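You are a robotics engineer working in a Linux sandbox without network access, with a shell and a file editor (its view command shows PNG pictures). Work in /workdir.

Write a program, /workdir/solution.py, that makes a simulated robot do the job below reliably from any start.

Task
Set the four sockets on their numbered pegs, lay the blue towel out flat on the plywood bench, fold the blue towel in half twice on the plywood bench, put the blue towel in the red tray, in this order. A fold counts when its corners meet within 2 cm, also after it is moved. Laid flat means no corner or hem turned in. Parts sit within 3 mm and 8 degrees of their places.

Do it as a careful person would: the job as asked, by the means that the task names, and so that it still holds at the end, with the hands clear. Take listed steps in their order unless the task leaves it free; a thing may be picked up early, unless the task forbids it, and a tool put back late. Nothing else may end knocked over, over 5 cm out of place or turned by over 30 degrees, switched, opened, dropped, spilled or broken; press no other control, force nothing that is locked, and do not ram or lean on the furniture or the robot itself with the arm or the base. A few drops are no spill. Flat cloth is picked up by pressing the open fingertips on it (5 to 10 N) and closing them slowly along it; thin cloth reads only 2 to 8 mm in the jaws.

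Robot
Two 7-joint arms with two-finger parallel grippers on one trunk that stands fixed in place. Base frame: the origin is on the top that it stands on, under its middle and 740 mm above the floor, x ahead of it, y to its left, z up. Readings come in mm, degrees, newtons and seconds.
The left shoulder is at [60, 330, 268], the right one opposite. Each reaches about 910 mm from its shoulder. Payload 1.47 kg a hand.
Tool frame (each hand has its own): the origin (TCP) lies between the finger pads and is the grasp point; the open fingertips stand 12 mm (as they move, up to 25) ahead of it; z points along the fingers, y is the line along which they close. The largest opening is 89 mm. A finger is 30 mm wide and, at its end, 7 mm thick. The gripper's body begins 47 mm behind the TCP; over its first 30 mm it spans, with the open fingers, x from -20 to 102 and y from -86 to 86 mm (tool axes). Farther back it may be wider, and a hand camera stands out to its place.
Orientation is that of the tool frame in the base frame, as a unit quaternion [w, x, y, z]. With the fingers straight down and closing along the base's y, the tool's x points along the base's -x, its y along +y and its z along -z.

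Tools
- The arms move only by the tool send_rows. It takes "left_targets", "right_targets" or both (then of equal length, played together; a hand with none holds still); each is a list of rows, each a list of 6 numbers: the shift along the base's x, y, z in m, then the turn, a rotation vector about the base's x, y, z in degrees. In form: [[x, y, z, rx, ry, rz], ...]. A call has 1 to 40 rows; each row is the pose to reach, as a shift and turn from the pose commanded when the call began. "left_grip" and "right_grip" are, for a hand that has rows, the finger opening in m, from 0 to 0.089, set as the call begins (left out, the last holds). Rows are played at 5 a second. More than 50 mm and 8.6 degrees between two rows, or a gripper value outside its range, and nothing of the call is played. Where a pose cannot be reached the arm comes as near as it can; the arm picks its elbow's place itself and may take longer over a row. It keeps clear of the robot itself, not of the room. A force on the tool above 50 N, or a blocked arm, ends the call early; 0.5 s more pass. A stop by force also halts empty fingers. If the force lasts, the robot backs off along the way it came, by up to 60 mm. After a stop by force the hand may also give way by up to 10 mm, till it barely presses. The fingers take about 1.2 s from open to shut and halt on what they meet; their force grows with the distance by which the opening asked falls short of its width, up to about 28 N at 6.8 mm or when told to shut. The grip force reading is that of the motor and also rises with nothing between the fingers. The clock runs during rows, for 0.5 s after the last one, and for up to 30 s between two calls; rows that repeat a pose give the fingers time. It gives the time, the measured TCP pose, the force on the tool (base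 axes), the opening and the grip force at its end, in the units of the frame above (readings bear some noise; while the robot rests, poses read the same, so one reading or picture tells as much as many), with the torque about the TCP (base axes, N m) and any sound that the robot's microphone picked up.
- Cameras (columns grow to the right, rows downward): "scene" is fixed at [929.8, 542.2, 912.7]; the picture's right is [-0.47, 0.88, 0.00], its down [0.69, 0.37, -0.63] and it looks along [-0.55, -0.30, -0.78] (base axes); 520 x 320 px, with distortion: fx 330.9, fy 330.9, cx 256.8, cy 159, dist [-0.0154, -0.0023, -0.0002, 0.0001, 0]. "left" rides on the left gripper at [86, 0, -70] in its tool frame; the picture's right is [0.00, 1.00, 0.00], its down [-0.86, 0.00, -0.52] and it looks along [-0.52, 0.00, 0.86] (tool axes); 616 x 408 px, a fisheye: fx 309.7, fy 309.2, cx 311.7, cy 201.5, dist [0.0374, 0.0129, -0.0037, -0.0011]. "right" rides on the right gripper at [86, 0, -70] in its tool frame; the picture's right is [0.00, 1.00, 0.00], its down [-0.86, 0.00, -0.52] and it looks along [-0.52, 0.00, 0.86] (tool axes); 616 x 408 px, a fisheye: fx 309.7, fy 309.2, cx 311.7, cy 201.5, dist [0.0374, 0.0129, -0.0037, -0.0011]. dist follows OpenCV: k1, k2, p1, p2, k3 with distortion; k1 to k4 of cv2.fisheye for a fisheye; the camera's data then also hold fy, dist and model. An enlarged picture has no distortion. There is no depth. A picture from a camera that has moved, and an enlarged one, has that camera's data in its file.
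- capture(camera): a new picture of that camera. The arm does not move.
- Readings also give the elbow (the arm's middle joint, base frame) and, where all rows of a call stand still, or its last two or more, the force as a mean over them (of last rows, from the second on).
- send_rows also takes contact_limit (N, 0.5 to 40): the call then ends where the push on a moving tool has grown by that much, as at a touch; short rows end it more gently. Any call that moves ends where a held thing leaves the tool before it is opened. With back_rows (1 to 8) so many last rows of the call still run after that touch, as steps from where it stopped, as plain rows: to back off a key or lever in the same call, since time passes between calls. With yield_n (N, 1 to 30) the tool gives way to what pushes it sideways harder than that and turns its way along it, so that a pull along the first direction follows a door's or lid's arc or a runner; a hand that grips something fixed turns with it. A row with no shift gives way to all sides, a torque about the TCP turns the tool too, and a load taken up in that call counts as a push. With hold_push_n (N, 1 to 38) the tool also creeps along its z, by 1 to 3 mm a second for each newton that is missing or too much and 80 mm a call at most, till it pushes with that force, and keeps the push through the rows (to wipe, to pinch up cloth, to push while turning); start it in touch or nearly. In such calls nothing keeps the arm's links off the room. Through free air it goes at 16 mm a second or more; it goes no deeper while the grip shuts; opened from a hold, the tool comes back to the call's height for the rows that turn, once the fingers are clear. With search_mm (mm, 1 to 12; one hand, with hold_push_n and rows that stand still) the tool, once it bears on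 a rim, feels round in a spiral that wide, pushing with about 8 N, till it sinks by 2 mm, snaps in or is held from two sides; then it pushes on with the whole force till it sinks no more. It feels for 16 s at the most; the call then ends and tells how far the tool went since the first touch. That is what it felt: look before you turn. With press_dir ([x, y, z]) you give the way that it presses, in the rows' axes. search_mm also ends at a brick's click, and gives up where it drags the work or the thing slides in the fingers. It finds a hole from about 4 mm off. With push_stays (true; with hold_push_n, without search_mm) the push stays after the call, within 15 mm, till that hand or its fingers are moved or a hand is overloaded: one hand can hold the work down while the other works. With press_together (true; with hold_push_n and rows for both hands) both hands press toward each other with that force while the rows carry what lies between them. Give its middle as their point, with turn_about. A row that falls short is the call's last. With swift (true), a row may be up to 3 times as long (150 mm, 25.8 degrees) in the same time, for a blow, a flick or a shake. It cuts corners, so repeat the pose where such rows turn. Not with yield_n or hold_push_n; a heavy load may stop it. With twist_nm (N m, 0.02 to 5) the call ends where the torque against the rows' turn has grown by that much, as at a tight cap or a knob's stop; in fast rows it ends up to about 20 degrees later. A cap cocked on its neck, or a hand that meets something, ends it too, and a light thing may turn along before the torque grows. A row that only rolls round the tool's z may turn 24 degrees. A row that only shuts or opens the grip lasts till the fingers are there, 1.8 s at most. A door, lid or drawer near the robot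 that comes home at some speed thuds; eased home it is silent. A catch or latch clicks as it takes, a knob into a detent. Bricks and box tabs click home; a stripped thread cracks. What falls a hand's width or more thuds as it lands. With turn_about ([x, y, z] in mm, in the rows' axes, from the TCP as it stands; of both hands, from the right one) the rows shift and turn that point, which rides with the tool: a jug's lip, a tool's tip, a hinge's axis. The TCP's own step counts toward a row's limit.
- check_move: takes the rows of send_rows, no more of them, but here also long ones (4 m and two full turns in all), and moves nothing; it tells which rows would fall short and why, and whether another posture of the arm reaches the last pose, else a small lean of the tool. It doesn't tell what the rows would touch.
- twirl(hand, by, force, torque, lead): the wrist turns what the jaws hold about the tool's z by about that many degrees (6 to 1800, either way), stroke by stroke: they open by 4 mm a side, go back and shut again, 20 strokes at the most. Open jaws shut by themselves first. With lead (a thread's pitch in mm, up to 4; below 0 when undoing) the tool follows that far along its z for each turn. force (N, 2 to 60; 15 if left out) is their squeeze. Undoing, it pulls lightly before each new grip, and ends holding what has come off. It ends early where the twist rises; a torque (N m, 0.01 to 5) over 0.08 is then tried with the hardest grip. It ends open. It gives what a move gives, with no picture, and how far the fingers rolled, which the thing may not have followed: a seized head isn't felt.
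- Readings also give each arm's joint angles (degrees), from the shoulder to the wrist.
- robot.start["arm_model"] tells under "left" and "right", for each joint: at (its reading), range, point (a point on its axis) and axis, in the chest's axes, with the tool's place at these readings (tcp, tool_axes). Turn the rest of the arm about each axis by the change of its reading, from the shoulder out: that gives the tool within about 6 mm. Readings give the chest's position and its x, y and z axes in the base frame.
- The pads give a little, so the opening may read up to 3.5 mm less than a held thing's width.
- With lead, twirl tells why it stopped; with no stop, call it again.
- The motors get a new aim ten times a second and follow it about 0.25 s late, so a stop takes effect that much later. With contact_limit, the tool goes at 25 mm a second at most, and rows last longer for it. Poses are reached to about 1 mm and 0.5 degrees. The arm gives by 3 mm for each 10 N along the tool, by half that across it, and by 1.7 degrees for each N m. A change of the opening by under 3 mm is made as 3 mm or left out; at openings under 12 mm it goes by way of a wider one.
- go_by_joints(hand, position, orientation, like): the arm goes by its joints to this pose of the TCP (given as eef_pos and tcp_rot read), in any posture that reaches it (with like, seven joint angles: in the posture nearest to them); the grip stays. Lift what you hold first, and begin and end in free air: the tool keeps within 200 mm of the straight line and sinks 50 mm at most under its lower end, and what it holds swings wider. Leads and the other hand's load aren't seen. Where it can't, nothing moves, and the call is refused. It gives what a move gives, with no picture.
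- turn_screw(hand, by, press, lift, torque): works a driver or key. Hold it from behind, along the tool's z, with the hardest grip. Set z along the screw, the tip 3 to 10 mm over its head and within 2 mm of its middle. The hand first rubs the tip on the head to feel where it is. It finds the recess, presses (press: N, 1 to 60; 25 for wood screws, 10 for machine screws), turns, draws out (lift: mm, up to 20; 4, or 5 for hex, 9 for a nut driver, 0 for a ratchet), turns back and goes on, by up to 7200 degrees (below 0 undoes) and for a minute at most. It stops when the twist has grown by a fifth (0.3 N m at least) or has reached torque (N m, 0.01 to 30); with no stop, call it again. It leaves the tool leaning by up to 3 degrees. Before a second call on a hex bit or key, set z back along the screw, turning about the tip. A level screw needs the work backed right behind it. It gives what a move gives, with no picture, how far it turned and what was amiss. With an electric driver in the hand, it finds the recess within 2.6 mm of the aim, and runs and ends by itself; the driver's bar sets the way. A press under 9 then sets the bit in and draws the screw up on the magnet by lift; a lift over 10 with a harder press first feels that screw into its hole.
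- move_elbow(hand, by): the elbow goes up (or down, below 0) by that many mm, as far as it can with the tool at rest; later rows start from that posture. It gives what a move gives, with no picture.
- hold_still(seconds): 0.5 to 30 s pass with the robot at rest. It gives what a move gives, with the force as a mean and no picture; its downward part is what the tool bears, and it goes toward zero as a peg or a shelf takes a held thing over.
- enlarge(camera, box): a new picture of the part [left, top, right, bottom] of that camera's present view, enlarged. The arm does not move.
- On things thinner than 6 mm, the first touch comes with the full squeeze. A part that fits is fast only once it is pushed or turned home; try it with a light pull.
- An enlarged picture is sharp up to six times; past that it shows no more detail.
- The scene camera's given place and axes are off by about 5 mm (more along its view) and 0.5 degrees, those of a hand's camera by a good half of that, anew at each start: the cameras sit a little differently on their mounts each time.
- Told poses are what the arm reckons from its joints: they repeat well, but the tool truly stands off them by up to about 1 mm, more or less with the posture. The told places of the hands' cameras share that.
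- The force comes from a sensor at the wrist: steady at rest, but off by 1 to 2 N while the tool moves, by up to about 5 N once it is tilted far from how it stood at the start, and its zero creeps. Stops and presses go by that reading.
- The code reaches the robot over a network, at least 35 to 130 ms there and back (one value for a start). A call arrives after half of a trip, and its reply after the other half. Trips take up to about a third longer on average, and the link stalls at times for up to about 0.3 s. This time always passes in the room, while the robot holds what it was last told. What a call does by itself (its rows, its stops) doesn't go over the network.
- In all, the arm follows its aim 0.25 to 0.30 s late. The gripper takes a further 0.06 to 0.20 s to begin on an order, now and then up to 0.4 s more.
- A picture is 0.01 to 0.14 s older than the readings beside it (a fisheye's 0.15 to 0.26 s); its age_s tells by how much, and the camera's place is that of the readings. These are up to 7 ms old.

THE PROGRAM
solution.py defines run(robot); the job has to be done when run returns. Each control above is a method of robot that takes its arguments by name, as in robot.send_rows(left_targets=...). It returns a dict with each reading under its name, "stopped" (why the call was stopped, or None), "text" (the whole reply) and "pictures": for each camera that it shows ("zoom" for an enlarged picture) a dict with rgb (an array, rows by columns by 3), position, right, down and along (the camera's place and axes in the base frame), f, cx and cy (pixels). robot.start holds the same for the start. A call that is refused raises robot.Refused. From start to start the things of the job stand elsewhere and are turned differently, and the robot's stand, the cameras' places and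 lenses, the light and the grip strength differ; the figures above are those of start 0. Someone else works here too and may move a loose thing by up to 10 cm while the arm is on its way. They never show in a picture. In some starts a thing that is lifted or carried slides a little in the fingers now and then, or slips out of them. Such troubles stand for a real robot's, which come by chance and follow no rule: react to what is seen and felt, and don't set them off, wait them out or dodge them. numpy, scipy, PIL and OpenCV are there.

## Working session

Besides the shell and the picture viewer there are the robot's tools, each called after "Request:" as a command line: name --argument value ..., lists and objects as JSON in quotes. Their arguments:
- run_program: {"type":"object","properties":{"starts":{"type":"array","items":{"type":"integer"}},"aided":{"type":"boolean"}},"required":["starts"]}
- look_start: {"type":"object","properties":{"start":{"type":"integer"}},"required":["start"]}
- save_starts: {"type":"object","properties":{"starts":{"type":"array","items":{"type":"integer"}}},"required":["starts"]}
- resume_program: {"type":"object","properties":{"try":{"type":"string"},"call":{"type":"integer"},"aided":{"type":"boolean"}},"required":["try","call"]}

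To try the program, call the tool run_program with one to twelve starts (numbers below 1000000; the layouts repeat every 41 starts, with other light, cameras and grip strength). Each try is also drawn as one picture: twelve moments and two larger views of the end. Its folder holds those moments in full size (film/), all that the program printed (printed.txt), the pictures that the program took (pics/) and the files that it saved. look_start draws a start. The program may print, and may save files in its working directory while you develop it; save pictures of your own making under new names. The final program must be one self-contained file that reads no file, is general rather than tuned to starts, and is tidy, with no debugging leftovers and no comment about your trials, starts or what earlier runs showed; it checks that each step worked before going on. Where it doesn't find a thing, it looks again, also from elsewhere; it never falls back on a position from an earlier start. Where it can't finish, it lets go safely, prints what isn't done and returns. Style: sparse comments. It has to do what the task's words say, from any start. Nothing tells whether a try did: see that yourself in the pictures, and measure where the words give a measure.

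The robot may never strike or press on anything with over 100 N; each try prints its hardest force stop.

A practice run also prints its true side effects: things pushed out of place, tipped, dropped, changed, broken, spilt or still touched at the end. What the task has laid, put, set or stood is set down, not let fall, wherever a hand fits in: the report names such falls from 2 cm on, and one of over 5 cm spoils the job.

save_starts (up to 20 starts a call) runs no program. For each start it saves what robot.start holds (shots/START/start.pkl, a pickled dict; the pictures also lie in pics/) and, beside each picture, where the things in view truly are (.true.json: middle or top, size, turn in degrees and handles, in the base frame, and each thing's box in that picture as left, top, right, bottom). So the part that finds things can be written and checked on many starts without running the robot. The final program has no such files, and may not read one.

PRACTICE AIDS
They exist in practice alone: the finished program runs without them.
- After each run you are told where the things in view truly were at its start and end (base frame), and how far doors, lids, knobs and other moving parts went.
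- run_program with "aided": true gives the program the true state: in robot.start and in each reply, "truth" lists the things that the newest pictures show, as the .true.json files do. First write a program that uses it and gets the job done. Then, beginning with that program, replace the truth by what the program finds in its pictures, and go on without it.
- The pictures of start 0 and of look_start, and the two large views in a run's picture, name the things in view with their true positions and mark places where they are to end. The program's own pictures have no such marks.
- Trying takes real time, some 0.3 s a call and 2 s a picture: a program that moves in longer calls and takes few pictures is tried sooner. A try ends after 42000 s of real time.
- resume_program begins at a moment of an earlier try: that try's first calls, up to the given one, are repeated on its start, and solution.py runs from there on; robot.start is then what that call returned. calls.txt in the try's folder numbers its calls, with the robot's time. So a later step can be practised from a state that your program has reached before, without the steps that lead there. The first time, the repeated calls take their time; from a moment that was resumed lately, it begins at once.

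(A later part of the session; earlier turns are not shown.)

```bash
cd /workdir && cat src/towel.py
```

```text
HOVER, LOW, HIGH = 150.0, 280.0, 860.0
HELD = 1.25
PINCH, PLUCK, SCOOP, BITE = 36.0, 50.0, 55.0, 42.0


def on_tips(xy, z, yaw, lean=(0.0, 0.0)):
    """The pose that has the shut fingertips at this place."""
    p = pose(xy, z, yaw, lean)
    p[:3] += swing(p[4:]).apply(24 * UP)
    return p


def tips_of(p):
    return p[:3] - swing(p[4:]).apply(24 * UP)


def shifted(p, by):
    return p + np.r_[by, 0, 0, 0, 0]


def beside(point, yaw, lean, back):
    """Camera down, the fingers toward this point from where yaw heads."""
    return pose(point[:2] + back * toward(yaw), point[2], yaw, -lean * toward(yaw))


class Spot:
    """A place to take hold, the heading along which the jaws close there, and that in which the cloth runs off.

    From a closer view, update tells where the place has got to."""

    def __init__(self, xy, closing, inward=0.0, update=None, opening=PINCH, corner=False):
        self.xy, self.closing, self.inward = xy, closing, inward
        self.update, self.opening, self.corner = update, opening, corner
        self.layers, self.caught = 1, False

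    @classmethod
    def on_hem(cls, sheet, hem, along):
        xy = hem.spot(along)
        return cls(xy, heading(hem.along), heading(hem.tip.inward), lambda seen: xy + sheet.slide(seen, xy))

    @classmethod
    def on_corner(cls, sheet, tip):
        xy = tip.xy + 38 * tip.inward
        return cls(xy, heading(tip.inward), heading(tip.inward), lambda seen: xy + sheet.slide(seen, xy), corner=True)

    @classmethod
    def anywhere(cls, xy, closing):
        def update(seen):
            if seen.depth(xy) < 8:
                raise Trouble("the towel does not lie as expected")
            return xy

        return cls(xy, closing, closing, update, PLUCK)


class ClothHands:
    """Pinching, hanging and laying, with the choice of where."""

    def __init__(self, worker):
        self.worker, self.arms, self.eyes, self.bench = worker, worker.arms, worker.eyes, worker.bench
        self.holding = {}
        self.spoilt = []

    def map_room(self, tray):
        def inside(mask):
            return (ndimage.distance_transform_edt(mask) - ndimage.distance_transform_edt(~mask)) * bench.grid.step

        bench = self.bench
        xy = bench.grid.points()[..., :2]
        bench.relief = np.maximum(130.0 * ndimage.binary_dilation(bench.wall), 30.0 * (abs(tray.gap(xy) + 2) < 9))
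        free = ~bench.wall & (tray.gap(xy) > 0) & (bench.rail.gap(xy) > 0) & (np.linalg.norm(xy, axis=2) > 55)
        for hand in HANDS:
            free &= np.linalg.norm(xy - self.arms.shoulder[hand][:2], axis=2) > 68
        self.room, self.clear = inside(free & bench.top), inside(free)
        cells = xy[::4, ::4][self.room[::4, ::4] > 10]
        self.cells = cells[self.awkward("left", cells) + self.awkward("right", cells) < 40]
        self.centre = self.cells[np.argmin(self.cramped(self.cells, 250) / 20 + self.awkward_pair(
            self.cells + [0, 230], self.cells - [0, 230]))]
        self.spot = self.cells[np.argmin(self.cramped(self.cells, 220) + (((self.cells - [300, 0]) / 14) ** 2).sum(1))]

    def cramped(self, xy, margin):
        return (np.maximum(0, margin - self.bench.lookup(self.room, xy)) / 10) ** 2

    def hemmed_in(self, xy, margin):
        """As cramped, but beyond the bench's edge there is room."""
        return (np.maximum(0, margin - self.bench.lookup(self.clear, xy)) / 10) ** 2

    def awkward(self, hand, xy):
        """A quick guess at the strain of working at these places."""
        own, apart = (np.linalg.norm(xy - self.arms.shoulder[h][:2], axis=-1) for h in (hand, other(hand)))
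        return ((np.maximum(0, 300 - own) / 45) ** 2 + (np.maximum(0, own - 540) / 55) ** 2
                + (np.maximum(0, 300 - apart) / 30) ** 2 + (np.maximum(0, 130 - xy[..., 0]) / 30) ** 2)

    def awkward_pair(self, a, b):
        sine = (a - b)[..., 1] / np.linalg.norm(a - b, axis=-1)
        return np.minimum(self.awkward("left", a) + self.awkward("right", b) + 2 * (1 - sine) ** 4,
                          self.awkward("left", b) + self.awkward("right", a) + 2 * (1 + sine) ** 4)

    def aloft(self, hand, xy, z, yaw):
        """The fingertips at this place, as nearly down as the arm's length allows."""
        out = self.arms.outward(hand, xy)
        sense = 1 if self.arms.stretch(hand, on_tips(xy, z, yaw)) > 400 else -1
        for lean in range(0, 64, 3):
            p = on_tips(xy, max(z, 7 + lean / 4), yaw, sense * lean * out)
            if 190 < self.arms.stretch(hand, p) < 610:
                break
        return p

    def toil(self, hand, p, opening=PINCH):
        """The strain of a pose; without bound where the hand would touch something other than the bench."""
        points = p[:3] + tool_rot(p).apply(hand_points(opening))
        height = self.bench.height(points[:, :2], margin=6, cloth=0)
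        return math.inf if ((height > 0) & (points[:, 2] < height + 5)).any() else self.arms.strain(hand, p)

    def pinches(self, hand, spot):
        """Cost and pose of each way for this hand to take hold there."""
        options = []
        for turn, pitch in itertools.product((90, -90), (0,) if spot.opening == SCOOP else (0, -12, -24, 12, 24)):
            yaw = self.arms.easy_yaw(hand, spot.xy, spot.closing + turn)
            p = on_tips(spot.xy + np.sign(pitch) * 8 * toward(yaw), abs(pitch) / 4, yaw, pitch * toward(yaw))
            cost = self.toil(hand, p, spot.opening) + abs(pitch) / 15 + 5 * sum(dist(p, old) < 14 for old in self.spoilt)
            if cost < math.inf:
                options.append((cost, p))
        return sorted(options, key=lambda o: o[0])

    def singles(self, hands, spot, cost=0.0):
        return [(cost + more, {hand: (p, spot)}) for hand in hands for more, p in self.pinches(hand, spot)]

    def pairings(self, first, second):
        for a, b in (HANDS, HANDS[::-1]):
            crossing = 2 * (1 - self.worker.side(a) * unit(first.xy - second.xy)[1]) ** 4
            for (cost, p), (more, q) in itertools.product(self.pinches(a, first), self.pinches(b, second)):
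                gap = min(hand_gap(p, q), hand_gap(on_tips(first.xy, 0, p[3]), on_tips(second.xy, 0, q[3])))
                if gap > 16:
                    yield cost + more + crossing + (max(0, 45 - gap) / 16) ** 2, {a: (p, first), b: (q, second)}

    def hover(self, p):
        return raised(p, HOVER - p[2])

    def approach(self, grips):
        """Brings the hands, one after the other, over their pinches if the way down is open."""
        arms = self.arms
        for order in itertools.permutations(grips):
            ways = {hand: [arms.aim[hand]] for hand in grips}
            for hand in order:
                for p in arms.way(hand, self.hover(grips[hand][0]), TRAVEL):
                    for h in grips:
                        ways[h].append(p if h == hand else ways[h][-1])
            if arms.possible({h: ways[h] + [grips[h][0]] for h in grips}):
                for hand in order:
                    p, spot = grips[hand]
                    arms.move(hand, *arms.way(hand, self.hover(p), TRAVEL), grip=spot.opening)
                return True
        return False

    def reach(self, options):
        """Approaches the cheapest option that works; each is a cost and, hand by hand, a pose and its spot."""
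        options = sorted(options, key=lambda o: o[0])[:8]
        for afresh in (False, True):
            for hand in HANDS:
                if hand not in self.holding and (afresh or self.arms.astray(hand)):
                    self.worker.park(hand)
            for _, grips in options:
                for hand in HANDS:
                    if hand not in grips and hand not in self.holding:
                        self.worker.park(hand)
                if self.approach(grips):
                    return grips
        raise Trouble("the towel is out of reach")

    def glance(self, hand):
        return Sheet(self.bench, [self.eyes.look(hand)], self.arms.aim[hand], half=300, step=1.0)

    def take(self, options):
        """Both hands look before either touches, and they close together, so that neither pulls the other's place away."""
        grips, poses = self.reach(options), {}
        self.spoilt += [p for p, _ in grips.values()]
        for hand, (p, spot) in grips.items():
            poses[hand] = shifted(p, spot.update(self.glance(hand)) - spot.xy)
        self.arms.follow({hand: [self.hover(p), raised(p, 30)] for hand, p in poses.items()})
        for hand, (p, spot) in grips.items():
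            self.holding[hand] = spot
        if spot.opening == SCOOP:
            self.scoop(hand, poses[hand], spot)
        elif spot.opening == PINCH or not self.pluck(hand, poses[hand]):
            self.pinch(poses, spot)
        if min(map(self.arms.width, grips)) < HELD:
            raise Trouble("the pinch is empty")
        del self.spoilt[-len(grips):]
        return grips

    def touch(self, hand, p):
        halt = self.arms.attempt({hand: [raised(p, -5)]}, contact_limit=4)
        if not halt or "reach" in halt:
            raise Trouble("the fingers met nothing")

    def pluck(self, hand, p):
        """Takes a fold that stands up. Tells whether there was one."""
        self.arms.move(hand, raised(p, 22))
        self.arms.grip(hand, 0)
        return self.arms.width(hand) > HELD

    def pinch(self, poses, spot):
        """Under a firmer press the lower of two layers comes up too."""
        arms, (press, least) = self.arms, ((7, HELD), (16, 3.3))[spot.layers - 1]
        for opening in (spot.opening, spot.opening + 8):
            for hand, p in poses.items():
                arms.move(hand, raised(p, 16), grip=opening)
                self.touch(hand, p)
            for width, rows in ((opening, 1 + 2 * spot.layers), (0, 2 * spot.layers)):
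                arms.grip(list(poses), width, rows=rows, hold_push_n=press, press_dir=[0, 0, -1])
            poses, press = {hand: p for hand, p in poses.items() if arms.width(hand) < least}, 1.4 * press
            if not poses:
                break

    def scoop(self, hand, p, spot):
        """The inner finger pins the layers, the outer one sweeps their edges up against it."""
        arms, inward = self.arms, toward(spot.inward)
        p = p + np.r_[0, 0, 0, 0, 3 * inward]
        arms.move(hand, raised(p, 16))
        self.touch(hand, p)
        p = raised(arms.aim[hand], -2)
        arms.move(hand, p)
        for opening in (46, 38, 29, 21, 12, 0):
            step = shifted(p, (SCOOP - max(opening, 6)) / 2 * inward)
            arms.send({hand: [raised(step, fingertip(opening) - fingertip(SCOOP))]}, {hand: opening})

    def line(self):
        """Middle, heading and length of the line from the right fingertips to the left."""
        a, b = (tips_of(self.arms.aim[hand])[:2] for hand in HANDS)
        return (a + b) / 2, 90 + wrap(heading(a - b) - 90), dist(a, b)

    def abreast(self, stations, turns):
        """Way points of both hands; a station is a line's middle, heading, length and height."""
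        return {hand: [self.aloft(hand, middle + self.worker.side(hand) * span / 2 * toward(angle), z, angle + turns[hand])
                       for middle, angle, span, z in stations] for hand in HANDS}

    def turns(self):
        return {hand: self.arms.aim[hand][3] - self.line()[1] for hand in HANDS}

    def hoist(self, z, longest):
        """Lifts what both hands hold and pulls it taut. Gives the span."""
        arms, turns = self.arms, self.turns()
        middle, angle, span = self.line()
        for share in (0, 0.3, 0.6, 1):
            stations = [(middle + share * u ** 2 * (self.centre - middle), angle, span - 4, u * z) for u in (1 / 3, 2 / 3, 1)]
            taut = self.abreast([(stations[-1][0], angle, longest, z)], turns)
            ways = self.abreast(stations, turns)
            if arms.possible({hand: ways[hand] + taut[hand] for hand in HANDS}):
                break
        else:
            raise Trouble("the towel cannot be lifted there")
        arms.follow(ways, speed=130)
        return self.tauten(longest)

    def tauten(self, longest):
        arms, (middle, angle, _) = self.arms, self.line()
        taut = self.abreast([(middle, angle, longest, tips_of(arms.aim["left"])[2])], self.turns())

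        def tension():
            return (arms.force("right") - arms.force("left"))[:2] @ toward(angle) / 2

        slack = tension()
        for _ in range(4):
            if not arms.attempt(taut, contact_limit=2.2) or tension() > slack + 1.3:
                break
        self.check_hold()
        return self.line()[2]

    def check_hold(self):
        if min(self.arms.width(hand) for hand in self.holding) < 1:
            raise Trouble("the towel slipped")

    def descent(self, hang, drag, last=7):
        """How far short of its end and how high the held edge goes while a hanging sheet is laid."""
        taut = [(hang * u ** 2 + drag * (0.6 * u ** 3 + 0.4 * u), hang * u) for u in (0.85, 0.65, 0.45, 0.25)]
        return [(hang + drag + 45, hang + 22), *taut, (0, last)]

    def lay_places(self, shape, span, drag, sides, onward):
        """Where to lay a hanging sheet: cost, middle and heading of the held line, direction of travel."""
        cover = np.linspace(np.linspace(shape[0], shape[1], 5), np.linspace(shape[3], shape[2], 5), 6).reshape(-1, 2)
        places = []
        for angle, side in itertools.product(range(0, 181, 10), sides):
            e = toward(angle)
            n = side * across(e)

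            def place(s, t):
                return self.cells + s * e - t * n

            cost = np.max([self.cramped(place(s, t), 40) + self.hemmed_in(place(s, t + drag), 10) / 3 for s, t in cover], 0)
            cost[cost > 40] = math.inf
            for back, weight in ((0, 1), (cover[:, 1].max() + drag + 45, 0.15)):
                cost += weight * (self.awkward("left", place(span / 2, back)) + self.awkward("right", place(-span / 2, back)))
            cost += 2 * (1 - e[1]) ** 4 + onward(place)
            for _ in range(2):
                best = int(np.argmin(cost))
                places.append((cost[best], self.cells[best], angle, n))
                cost = cost + 99 * (np.linalg.norm(self.cells - self.cells[best], axis=1) < 35)
        return sorted(places, key=lambda p: p[0])

    def lay(self, shape, drag, sides, onward, last=7):
        """Draws what hangs between the hands down on the bench; shape is its outline along and behind the held line."""
        arms, turns = self.arms, self.turns()
        middle, angle_now, span = self.line()
        hang = max(t for _, t in shape)
        options = []
        for cost, end, angle, n in self.lay_places(shape, span, drag, sides, onward)[:30]:
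            down = [(end - back * n, angle, span - 3, z) for back, z in self.descent(hang, drag, last)]
            over = [(middle + s * (down[0][0] - middle), angle_now + s * (angle - angle_now), *down[0][2:])
                    for s in (0.25, 0.5, 0.75, 1)]
            over, down = self.abreast(over, turns), self.abreast(down, turns)
            cost += sum(max(self.toil(hand, p) for p in down[hand]) for hand in HANDS)
            options.append((cost + abs(angle - angle_now) / 60, (end, angle, n), over, down))
        for cost, place, over, down in sorted(options, key=lambda o: o[0]):
            if cost < math.inf and arms.possible({hand: over[hand] + down[hand] for hand in HANDS}):
                arms.follow(over, speed=140)
                arms.wait(0.5)
                self.check_hold()
                arms.follow(down, speed=110)
                return place
        raise Trouble("there is no room for the towel")

    def release(self, hands):
        hands = list(hands)
        for hand in hands:
            del self.holding[hand]
        self.arms.grip(hands, 30)
        self.arms.attempt({hand: [raised(self.arms.aim[hand], 100)] for hand in hands})

    def unpinch(self, n):
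        """Lands the two held corners tip outward, draws them taut and opens the pinches while pressing."""
        arms, line = self.arms, toward(self.line()[1])

        def moved(*steps):
            return {hand: [raised(shifted(arms.aim[hand], out * self.worker.side(hand) * line + on * n), up)
                           for out, on, up in steps] for hand in HANDS}

        arms.follow(moved((-10, -3, -13), (-17, -5, -21), (-3, 13, -21)), speed=60)
        for hand in HANDS:
            arms.attempt({hand: [raised(arms.aim[hand], -12)]}, contact_limit=4)
        self.holding = {}
        arms.send(moved(*[(0, 0, -2.4)] * 4), {hand: 40 for hand in HANDS})
        arms.attempt(moved((14, 14, 0)), speed=60)
        arms.attempt(moved((0, 0, 100)))

    def smooth_out(self, hand, way):
        """Lets go of a scooped edge, strokes it out and presses it down."""
        arms = self.arms
        del self.holding[hand]
        arms.grip(hand, 28)
        arms.move(hand, raised(shifted(arms.aim[hand], (BITE + 2) * way), -1), speed=50)
        arms.attempt({hand: [raised(arms.aim[hand], -14)]}, contact_limit=6)
        arms.move(hand, raised(arms.aim[hand], 80), speed=100)

    def dangle(self, hand, z=HIGH, turn=0):
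        """Lets the towel hang from level fingers, high over the open bench."""
        way = turn - 80 * self.worker.side(hand)
        return on_tips(self.spot, z, way, 95 * toward(way))

    def find_tail(self, hand, tip):
        """Goes round the hanging towel's lower end, camera down. Gives nothing if that is out of view."""
        arms, views = self.arms, []
        yaws = self.worker.side(hand) * np.array([97, 67, 37]) - np.clip(tip[1], -40, 40) / 5
        for yaw in yaws[::1 if abs(arms.aim[hand][3]) > 55 else -1]:
            arms.attempt({hand: [beside(tip - 28 * UP, yaw, 60, 160)]}, grips={hand: OPEN})
            sights = low_points(self.eyes.look(hand), tip[:2])
            if sights:
                views.append(sights)
                tail = Tail(views, tip)
                tip = np.clip(tail.tip, at(self.spot - 130, LOW), at(self.spot + 130, LOW + 170))
            elif not views:
                break
        return tail if len(views) > 1 and dist(tail.tip, tip) < 1 else None

    def close_on(self, hand, tail):
        """Comes up from below, the pads as nearly along the corner's plane as may be. Tells whether it holds."""
        arms, options = self.arms, []
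        for yaw in self.worker.side(hand) * np.arange(20, 101, 5):
            way = [beside(tail.hold - 45 * UP, yaw, 85, 130), beside(tail.hold - 45 * UP, yaw, 108, 60), beside(tail.hold, yaw, 108, 5)]
            askew = abs(wrap(yaw - tail.plane, 180))
            if askew < 33 and dist(beside(tail.hold, yaw, 0, 377)[:2], arms.shoulder[hand][:2]) > 250:
                options.append((askew ** 2 + (abs(yaw) - 55) ** 2 / 5, way))
        for _, way in sorted(options, key=lambda o: o[0]):
            if arms.possible({hand: way}):
                arms.move(hand, *way[:2])
                arms.move(hand, way[2], speed=90)
                arms.grip(hand, 0)
                if arms.width(hand) > HELD:
                    self.holding[hand] = Spot(tail.hold, 0, corner=True)
                    self.holding[hand].caught = True
                    return True
                arms.move(hand, way[0], grip=OPEN)
                break
        return False

    def catch(self, hand):
        """Hangs the towel up and takes its lowest corner flat between the other hand's pads, which leaves no crease."""
        arms, free = self.arms, other(hand)
        heights = itertools.cycle((HIGH, 760, 660) if self.holding[hand].corner else (670, 590, 760, HIGH))
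        z, turns, tip = next(heights), [0], at(self.spot, LOW + 50)
        if arms.astray(free) or dist(arms.aim[free][:2], self.spot) < 150 or arms.aim[free][2] < 280:
            self.worker.park(free)
        if arms.aim[hand][2] < 200:
            arms.move(hand, arms.here(hand, z=200))
        for _ in range(9):
            if len(turns) > 1 or dist(arms.aim[hand], self.dangle(hand, z, turns[0])) > 1:
                arms.move(hand, *(self.dangle(hand, z, turn) for turn in turns), speed=200)
                arms.wait(1)
            self.check_hold()
            tail, turn = self.find_tail(free, tip), turns[-1]
            if not tail:
                z, turns, tip = next(heights), [turn], at(self.spot, LOW + 50)
                arms.attempt({free: [beside(tip, 60 * self.worker.side(free), 60, 220)]})
            elif tail.doubt < 3.5 and self.close_on(free, tail):
                return
            else:
                askew = 55 * self.worker.side(free) - tail.plane
                more = min((t - turn for t in range(-45, 46, 5) if abs(t - turn) > 18), key=lambda t: abs(wrap(askew - t, 180)))
                turns = np.linspace(turn, turn + more, 5)
                tip = at(self.spot, 0) + Rotation.from_euler("z", more, degrees=True).apply(tail.tip - at(self.spot, 0))
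        raise Trouble("no corner was caught")

    def level(self, upper):
        """Brings both holds side by side, fingers down, by turning the line between them."""
        arms, lower, side = self.arms, other(upper), self.worker.side(upper)
        radius = max(85, 0.4 * dist(arms.aim[upper][:3], arms.aim[lower][:3]))
        half = radius * toward(90 * side)
        arms.follow({upper: [pose(self.spot + 0.8 * half, 340 + radius, 0, 45 * toward(-50 * side)), pose(self.spot + half, 340, 90 * side)],
                     lower: [beside(at(self.spot - 0.7 * half, 340), -75 * side, 55, 0), pose(self.spot - half, 340, -90 * side)]}, speed=200)
        self.check_hold()

    def keep_one(self):
        """After a mishap: lets go with all but one hand that is worth going on with, and names it."""
        arms = self.arms
        aloft = [hand for hand, spot in self.holding.items() if arms.width(hand) > 1 and (arms.pos(hand)[2] > 90 or spot.caught)]
        for hand in [hand for hand in self.holding if hand not in aloft[:1]]:
            self.release([hand])
        return aloft[0] if aloft else None

    def let_go(self):
        """Puts down whatever is still held, in the open."""
        arms, hand = self.arms, self.keep_one()
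        if hand and arms.pos(hand)[2] > 90:
            way = unit(self.centre - arms.shoulder[other(hand)][:2])
            arms.attempt({hand: [self.aloft(hand, self.centre + t * way, z, arms.azimuth(hand, self.centre))
                                 for t, z in ((-60, 520), (70, 40))]}, speed=200)
        if hand:
            self.release([hand])
        for hand in HANDS:
            arms.withdraw(hand, HOVER)
```

Request:
run_program --starts '[3,7,21,2,0,1,13,6,38,12,17,26]' --aided true

```text
start 3: the program ran to its end; ended at 524 s after 341 calls; force stops 0; side effects: none; picture: runs/087_start3/film.png
truly, at the start (base frame, mm): thirteen millimetre socket middle [334.0, -87.0, 19.0], turned -30.0 degrees; seventeen millimetre socket middle [231.0, 64.0, 19.0], turned 93.0 degrees; nineteen millimetre socket middle [351.0, 40.0, 19.0], turned 35.0 degrees; twenty-four millimetre socket middle [140.0, -26.0, 19.0], turned 165.0 degrees; blue towel middle [390.0, 137.0, 18.0], its own corners [[348.0, 77.0, 3.0], [497.0, 156.0, 1.0], [451.0, 201.0, 21.0], [238.0, 85.0, 1.0]], 24% lying open; plywood bench top [318.0, 247.0, 0.0], turned 45.0 degrees; red tray top [616.0, 393.0, 4.0], turned 26.0 degrees; red tray middle [616.0, 393.0, 15.0], turned 26.0 degrees
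truly, at the end (base frame, mm): thirteen millimetre socket middle [189.0, -191.0, 31.0], turned -45.0 degrees; seventeen millimetre socket middle [152.0, -154.0, 31.0], turned 135.0 degrees; nineteen millimetre socket middle [115.0, -117.0, 31.0], turned 46.0 degrees; twenty-four millimetre socket middle [78.0, -80.0, 31.0], turned 135.0 degrees; blue towel middle [374.0, 36.0, 2.0], its own corners [[405.0, 301.0, 2.0], [119.0, -49.0, 1.0], [339.0, -228.0, 3.0], [627.0, 120.0, 1.0]], 99% lying open; plywood bench top [318.0, 247.0, 0.0], turned 45.0 degrees; red tray top [616.0, 393.0, 4.0], turned 26.0 degrees; red tray middle [616.0, 393.0, 15.0], turned 26.0 degrees
TROUBLE late

start 7: the program ran to its end; ended at 520 s after 352 calls; force stops 0; side effects: none; picture: runs/087_start7/film.png
truly, at the start (base frame, mm): thirteen millimetre socket middle [75.0, 16.0, 19.0], turned 43.0 degrees; seventeen millimetre socket middle [285.0, -185.0, 19.0], turned -86.0 degrees; nineteen millimetre socket middle [129.0, 147.0, 19.0], turned 145.0 degrees; twenty-four millimetre socket middle [236.0, -88.0, 19.0], turned -150.0 degrees; blue towel middle [381.0, 144.0, 16.0], its own corners [[342.0, 88.0, 1.0], [489.0, 168.0, 1.0], [450.0, 202.0, 24.0], [233.0, 94.0, 1.0]], 26% lying open; plywood bench top [318.0, 247.0, 0.0], turned 45.0 degrees; red tray top [602.0, 400.0, 4.0], turned 60.0 degrees; red tray middle [602.0, 400.0, 15.0], turned 60.0 degrees
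truly, at the end (base frame, mm): thirteen millimetre socket middle [188.0, -190.0, 31.0], turned 46.0 degrees; seventeen millimetre socket middle [151.0, -154.0, 31.0], turned -45.0 degrees; nineteen millimetre socket middle [115.0, -117.0, 31.0], turned -45.0 degrees; twenty-four millimetre socket middle [78.0, -80.0, 31.0], turned -135.0 degrees; blue towel middle [270.0, 113.0, 9.0], its own corners [[369.0, -2.0, 3.0], [325.0, 345.0, 29.0], [330.0, 210.0, 1.0], [208.0, -140.0, 3.0]], 36% lying open; plywood bench top [318.0, 247.0, 0.0], turned 45.0 degrees; red tray top [602.0, 400.0, 4.0], turned 60.0 degrees; red tray middle [602.0, 400.0, 15.0], turned 60.0 degrees
TROUBLE late

start 21: the program ran to its end; ended at 541 s after 345 calls; force stops 0; side effects: none; picture: runs/087_start21/film.png
truly, at the start (base frame, mm): thirteen millimetre socket middle [201.0, -143.0, 19.0], turned -180.0 degrees; seventeen millimetre socket middle [111.0, -35.0, 19.0], turned -163.0 degrees; nineteen millimetre socket middle [179.0, -80.0, 19.0], turned 21.0 degrees; twenty-four millimetre socket middle [3.0, -168.0, 19.0], turned 146.0 degrees; blue towel middle [233.0, 107.0, 15.0], its own corners [[260.0, 45.0, 1.0], [274.0, 206.0, 1.0], [219.0, 193.0, 26.0], [201.0, -44.0, 1.0]], 26% lying open; plywood bench top [150.0, 100.0, 0.0], turned 90.0 degrees; red tray top [193.0, 534.0, 4.0], turned 83.0 degrees
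truly, at the end (base frame, mm): thirteen millimetre socket middle [368.0, -302.0, 31.0], turned 179.0 degrees; seventeen millimetre socket middle [316.0, -302.0, 31.0], turned 179.0 degrees; nineteen millimetre socket middle [264.0, -302.0, 31.0], turned 3.0 degrees; twenty-four millimetre socket middle [213.0, -302.0, 31.0], turned 0.0 degrees; blue towel middle [363.0, 20.0, 2.0], its own corners [[495.0, 242.0, 5.0], [501.0, -196.0, 7.0], [213.0, -208.0, 4.0], [224.0, 239.0, 1.0]], 96% lying open; plywood bench top [150.0, 100.0, 0.0], turned 90.0 degrees; red tray top [193.0, 534.0, 4.0], turned 83.0 degrees; red tray middle [193.0, 534.0, 15.0], turned 83.0 degrees
TROUBLE late

start 2: the program ran to its end; ended at 704 s after 442 calls; force stops 0; side effects: none; picture: runs/087_start2/film.png
truly, at the start (base frame, mm): thirteen millimetre socket middle [350.0, 121.0, 19.0], turned 144.0 degrees; seventeen millimetre socket middle [129.0, 98.0, 19.0], turned 173.0 degrees; nineteen millimetre socket middle [217.0, -82.0, 19.0], turned 142.0 degrees; twenty-four millimetre socket middle [267.0, -21.0, 19.0], turned 171.0 degrees; blue towel middle [246.0, -216.0, 15.0], its own corners [[253.0, -162.0, 1.0], [166.0, -295.0, 1.0], [230.0, -305.0, 19.0], [325.0, -88.0, 1.0]], 26% lying open; plywood bench top [300.0, -250.0, 0.0], turned -90.0 degrees; red tray top [208.0, -663.0, 4.0], turned -92.0 degrees; red tray middle [208.0, -663.0, 15.0], turned -92.0 degrees
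truly, at the end (base frame, mm): thirteen millimetre socket middle [82.0, 152.0, 31.0], turned 90.0 degrees; seventeen millimetre socket middle [134.0, 152.0, 31.0], turned -180.0 degrees; nineteen millimetre socket middle [186.0, 152.0, 31.0], turned 179.0 degrees; twenty-four millimetre socket middle [238.0, 152.0, 31.0], turned -178.0 degrees; blue towel middle [531.0, -165.0, 12.0], its own corners [[616.0, -356.0, 1.0], [543.0, 77.0, 36.0], [497.0, -120.0, 10.0], [363.0, -333.0, 8.0]], 37% lying open; plywood bench top [300.0, -250.0, 0.0], turned -90.0 degrees; red tray top [208.0, -663.0, 4.0], turned -92.0 degrees
TROUBLE late

start 0: the program ran to its end; ended at 515 s after 336 calls; force stops 0; side effects: none; picture: runs/087_start0/film.png
truly, at the start (base frame, mm): thirteen millimetre socket middle [221.0, 5.0, 19.0], turned 171.0 degrees; seventeen millimetre socket middle [188.0, -43.0, 19.0], turned -121.0 degrees; nineteen millimetre socket middle [294.0, -32.0, 19.0], turned 137.0 degrees; twenty-four millimetre socket middle [128.0, 136.0, 19.0], turned -59.0 degrees; blue towel middle [443.0, 139.0, 16.0], its own corners [[408.0, 83.0, 1.0], [549.0, 162.0, 1.0], [514.0, 208.0, 23.0], [303.0, 75.0, 1.0]], 28% lying open; plywood bench top [318.0, 247.0, 0.0], turned 45.0 degrees; red tray top [542.0, 450.0, 4.0], turned 56.0 degrees; red tray middle [542.0, 450.0, 15.0], turned 56.0 degrees
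truly, at the end (base frame, mm): thirteen millimetre socket middle [189.0, -191.0, 31.0], turned 135.0 degrees; seventeen millimetre socket middle [152.0, -154.0, 31.0], turned -135.0 degrees; nineteen millimetre socket middle [114.0, -117.0, 31.0], turned 135.0 degrees; twenty-four millimetre socket middle [78.0, -81.0, 31.0], turned 46.0 degrees; blue towel middle [342.0, 90.0, 1.0], its own corners [[609.0, 122.0, 1.0], [268.0, -164.0, 1.0], [70.0, 55.0, 4.0], [421.0, 347.0, 1.0]], 100% lying open; plywood bench top [318.0, 247.0, 0.0], turned 45.0 degrees; red tray top [542.0, 450.0, 4.0], turned 56.0 degrees; red tray middle [542.0, 450.0, 15.0], turned 56.0 degrees
TROUBLE late

start 1: the program ran to its end; ended at 644 s after 421 calls; force stops 0; side effects: none; picture: runs/087_start1/film.png
truly, at the start (base frame, mm): thirteen millimetre socket middle [214.0, 53.0, 19.0], turned 105.0 degrees; seventeen millimetre socket middle [307.0, 3.0, 19.0], turned -24.0 degrees; nineteen millimetre socket middle [269.0, -128.0, 19.0], turned 45.0 degrees; twenty-four millimetre socket middle [165.0, 97.0, 19.0], turned -89.0 degrees; blue towel middle [378.0, 228.0, 15.0], its own corners [[322.0, 214.0, 1.0], [474.0, 193.0, 1.0], [456.0, 256.0, 13.0], [237.0, 257.0, 1.0]], 25% lying open; plywood bench top [318.0, 247.0, 0.0], turned 45.0 degrees; red tray top [630.0, 457.0, 4.0], turned 27.0 degrees; red tray middle [630.0, 457.0, 15.0], turned 27.0 degrees
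truly, at the end (base frame, mm): thirteen millimetre socket middle [188.0, -191.0, 31.0], turned 135.0 degrees; seventeen millimetre socket middle [151.0, -155.0, 31.0], turned -45.0 degrees; nineteen millimetre socket middle [115.0, -117.0, 31.0], turned 135.0 degrees; twenty-four millimetre socket middle [78.0, -80.0, 31.0], turned -45.0 degrees; blue towel middle [354.0, 167.0, 4.0], its own corners [[325.0, 381.0, 1.0], [585.0, 61.0, 6.0], [340.0, 41.0, 1.0], [115.0, 225.0, 1.0]], 76% lying open; plywood bench top [318.0, 247.0, 0.0], turned 45.0 degrees; red tray top [630.0, 457.0, 4.0], turned 27.0 degrees; red tray middle [630.0, 457.0, 15.0], turned 27.0 degrees
TROUBLE late

start 13: the program ran to its end; ended at 501 s after 334 calls; force stops 0; side effects: none; picture: runs/087_start13/film.png
truly, at the start (base frame, mm): thirteen millimetre socket middle [444.0, -233.0, 19.0], turned 101.0 degrees; seventeen millimetre socket middle [431.0, -165.0, 19.0], turned -53.0 degrees; nineteen millimetre socket middle [367.0, -175.0, 19.0], turned -102.0 degrees; twenty-four millimetre socket middle [262.0, -132.0, 19.0], turned -151.0 degrees; blue towel middle [294.0, 134.0, 15.0], its own corners [[261.0, 77.0, 2.0], [385.0, 172.0, 1.0], [333.0, 204.0, 15.0], [176.0, 36.0, 1.0]], 25% lying open; plywood bench top [150.0, 100.0, 0.0], turned 90.0 degrees; red tray top [254.0, 539.0, 4.0], turned 78.0 degrees; red tray middle [254.0, 539.0, 15.0], turned 78.0 degrees
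truly, at the end (base frame, mm): thirteen millimetre socket middle [369.0, -302.0, 31.0], turned 90.0 degrees; seventeen millimetre socket middle [316.0, -302.0, 31.0], turned -91.0 degrees; nineteen millimetre socket middle [264.0, -302.0, 31.0], turned -90.0 degrees; twenty-four millimetre socket middle [213.0, -302.0, 31.0], turned -179.0 degrees; blue towel middle [284.0, -3.0, 2.0], its own corners [[465.0, -19.0, 2.0], [466.0, -11.0, 2.0], [245.0, 176.0, 2.0], [241.0, 170.0, 1.0]], 51% lying open; plywood bench top [150.0, 100.0, 0.0], turned 90.0 degrees; red tray top [254.0, 539.0, 4.0], turned 78.0 degrees
TROUBLE late

start 6: the program ran to its end; ended at 524 s after 399 calls; force stops 0; side effects: rail socket on the floor; picture: runs/087_start6/film.png
truly, at the start (base frame, mm): thirteen millimetre socket middle [365.0, -336.0, 19.0], turned 96.0 degrees; seventeen millimetre socket middle [238.0, -214.0, 19.0], turned -151.0 degrees; nineteen millimetre socket middle [218.0, -300.0, 19.0], turned 18.0 degrees; twenty-four millimetre socket middle [442.0, -166.0, 19.0], turned -63.0 degrees; blue towel middle [300.0, 21.0, 16.0], its own corners [[304.0, -41.0, 1.0], [362.0, 112.0, 1.0], [295.0, 125.0, 24.0], [248.0, -133.0, 1.0]], 25% lying open; plywood bench top [150.0, 0.0, 0.0], turned 90.0 degrees; red tray top [308.0, 428.0, 4.0], turned 98.0 degrees
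truly, at the end (base frame, mm): thirteen millimetre socket middle [369.0, -402.0, 31.0], turned 90.0 degrees; seventeen millimetre socket middle [317.0, -402.0, 31.0], turned -180.0 degrees; nineteen millimetre socket middle [265.0, -402.0, 31.0], turned 0.0 degrees; blue towel middle [300.0, 21.0, 16.0], its own corners [[304.0, -41.0, 1.0], [362.0, 112.0, 1.0], [295.0, 125.0, 24.0], [248.0, -133.0, 1.0]], 25% lying open; plywood bench top [150.0, 0.0, 0.0], turned 90.0 degrees; red tray top [308.0, 428.0, 4.0], turned 98.0 degrees; red tray middle [308.0, 428.0, 15.0], turned 98.0 degrees
TROUBLE not on its peg: socket 24

start 38: the program ran to its end; ended at 524 s after 369 calls; force stops 0; side effects: none; picture: runs/087_start38/film.png
truly, at the start (base frame, mm): thirteen millimetre socket middle [116.0, -76.0, 19.0], turned -174.0 degrees; seventeen millimetre socket middle [322.0, -5.0, 19.0], turned 149.0 degrees; nineteen millimetre socket middle [364.0, 129.0, 19.0], turned 113.0 degrees; twenty-four millimetre socket middle [214.0, -84.0, 19.0], turned -21.0 degrees; blue towel middle [248.0, -260.0, 16.0], its own corners [[258.0, -214.0, 1.0], [170.0, -339.0, 1.0], [242.0, -360.0, 14.0], [343.0, -119.0, 1.0]], 27% lying open; plywood bench top [300.0, -250.0, 0.0], turned -90.0 degrees; red tray top [216.0, -684.0, 4.0], turned -114.0 degrees
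truly, at the end (base frame, mm): thirteen millimetre socket middle [82.0, 152.0, 31.0], turned 90.0 degrees; seventeen millimetre socket middle [134.0, 152.0, 31.0], turned 179.0 degrees; nineteen millimetre socket middle [186.0, 152.0, 31.0], turned 91.0 degrees; twenty-four millimetre socket middle [238.0, 152.0, 31.0], turned 0.0 degrees; blue towel middle [328.0, -201.0, 22.0], its own corners [[413.0, -210.0, 1.0], [302.0, -249.0, 1.0], [325.0, -130.0, 1.0], [409.0, -116.0, 36.0]], 16% lying open; plywood bench top [300.0, -250.0, 0.0], turned -90.0 degrees; red tray top [216.0, -684.0, 4.0], turned -114.0 degrees
TROUBLE late

start 12: the program ran to its end; ended at 610 s after 406 calls; force stops 0; side effects: none; picture: runs/087_start12/film.png
truly, at the start (base frame, mm): thirteen millimetre socket middle [83.0, 152.0, 19.0], turned -66.0 degrees; seventeen millimetre socket middle [284.0, 19.0, 19.0], turned 42.0 degrees; nineteen millimetre socket middle [172.0, -24.0, 19.0], turned 4.0 degrees; twenty-four millimetre socket middle [104.0, -234.0, 19.0], turned -85.0 degrees; blue towel middle [453.0, 164.0, 20.0], its own corners [[422.0, 130.0, 1.0], [567.0, 170.0, 1.0], [521.0, 231.0, 13.0], [301.0, 167.0, 1.0]], 26% lying open; plywood bench top [318.0, 247.0, 0.0], turned 45.0 degrees; red tray top [655.0, 463.0, 4.0], turned 50.0 degrees; red tray middle [655.0, 463.0, 15.0], turned 50.0 degrees
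truly, at the end (base frame, mm): thirteen millimetre socket middle [189.0, -191.0, 31.0], turned -135.0 degrees; seventeen millimetre socket middle [151.0, -154.0, 31.0], turned 46.0 degrees; nineteen millimetre socket middle [115.0, -117.0, 31.0], turned 45.0 degrees; twenty-four millimetre socket middle [78.0, -81.0, 31.0], turned -135.0 degrees; blue towel middle [346.0, 143.0, 2.0], its own corners [[319.0, 406.0, 1.0], [580.0, 58.0, 10.0], [383.0, -121.0, 1.0], [93.0, 230.0, 1.0]], 95% lying open; plywood bench top [318.0, 247.0, 0.0], turned 45.0 degrees; red tray top [655.0, 463.0, 4.0], turned 50.0 degrees; red tray middle [655.0, 463.0, 15.0], turned 50.0 degrees
TROUBLE late

start 17: the program ran to its end; ended at 539 s after 359 calls; force stops 0; side effects: none; picture: runs/087_start17/film.png
truly, at the start (base frame, mm): thirteen millimetre socket middle [343.0, -196.0, 19.0], turned -128.0 degrees; seventeen millimetre socket middle [368.0, -134.0, 19.0], turned 174.0 degrees; nineteen millimetre socket middle [84.0, -220.0, 19.0], turned 65.0 degrees; twenty-four millimetre socket middle [267.0, -134.0, 19.0], turned -107.0 degrees; blue towel middle [312.0, 106.0, 16.0], its own corners [[297.0, 49.0, 1.0], [398.0, 173.0, 1.0], [345.0, 195.0, 23.0], [218.0, 18.0, 1.0]], 24% lying open; plywood bench top [150.0, 100.0, 0.0], turned 90.0 degrees; red tray top [301.0, 484.0, 4.0], turned 102.0 degrees
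truly, at the end (base frame, mm): thirteen millimetre socket middle [369.0, -302.0, 31.0], turned -180.0 degrees; seventeen millimetre socket middle [317.0, -302.0, 31.0], turned -180.0 degrees; nineteen millimetre socket middle [265.0, -301.0, 31.0], turned 0.0 degrees; twenty-four millimetre socket middle [212.0, -301.0, 31.0], turned -90.0 degrees; blue towel middle [346.0, -12.0, 17.0], its own corners [[250.0, -5.0, 2.0], [325.0, 75.0, 1.0], [273.0, 52.0, 1.0], [396.0, -137.0, 1.0]], 21% lying open; plywood bench top [150.0, 100.0, 0.0], turned 90.0 degrees; red tray top [301.0, 484.0, 4.0], turned 102.0 degrees
TROUBLE late

start 26: the program ran to its end; ended at 626 s after 414 calls; force stops 0; side effects: none; picture: runs/087_start26/film.png
truly, at the start (base frame, mm): thirteen millimetre socket middle [246.0, -100.0, 19.0], turned -169.0 degrees; seventeen millimetre socket middle [337.0, -109.0, 19.0], turned 137.0 degrees; nineteen millimetre socket middle [386.0, -59.0, 19.0], turned -32.0 degrees; twenty-four millimetre socket middle [237.0, -263.0, 19.0], turned -83.0 degrees; blue towel middle [383.0, 191.0, 23.0], its own corners [[370.0, 143.0, 1.0], [486.0, 238.0, 1.0], [435.0, 260.0, 23.0], [237.0, 141.0, 1.0]], 25% lying open; plywood bench top [318.0, 247.0, 0.0], turned 45.0 degrees; red tray top [639.0, 459.0, 4.0], turned 40.0 degrees; red tray middle [639.0, 459.0, 15.0], turned 40.0 degrees
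truly, at the end (base frame, mm): thirteen millimetre socket middle [189.0, -191.0, 31.0], turned -134.0 degrees; seventeen millimetre socket middle [151.0, -154.0, 31.0], turned 135.0 degrees; nineteen millimetre socket middle [115.0, -117.0, 31.0], turned -45.0 degrees; twenty-four millimetre socket middle [78.0, -81.0, 31.0], turned -135.0 degrees; blue towel middle [379.0, 250.0, 8.0], its own corners [[321.0, 448.0, 1.0], [538.0, 67.0, 1.0], [335.0, 136.0, 1.0], [155.0, 303.0, 5.0]], 43% lying open; plywood bench top [318.0, 247.0, 0.0], turned 45.0 degrees; red tray top [639.0, 459.0, 4.0], turned 40.0 degrees; red tray middle [639.0, 459.0, 15.0], turned 40.0 degrees
TROUBLE late
```

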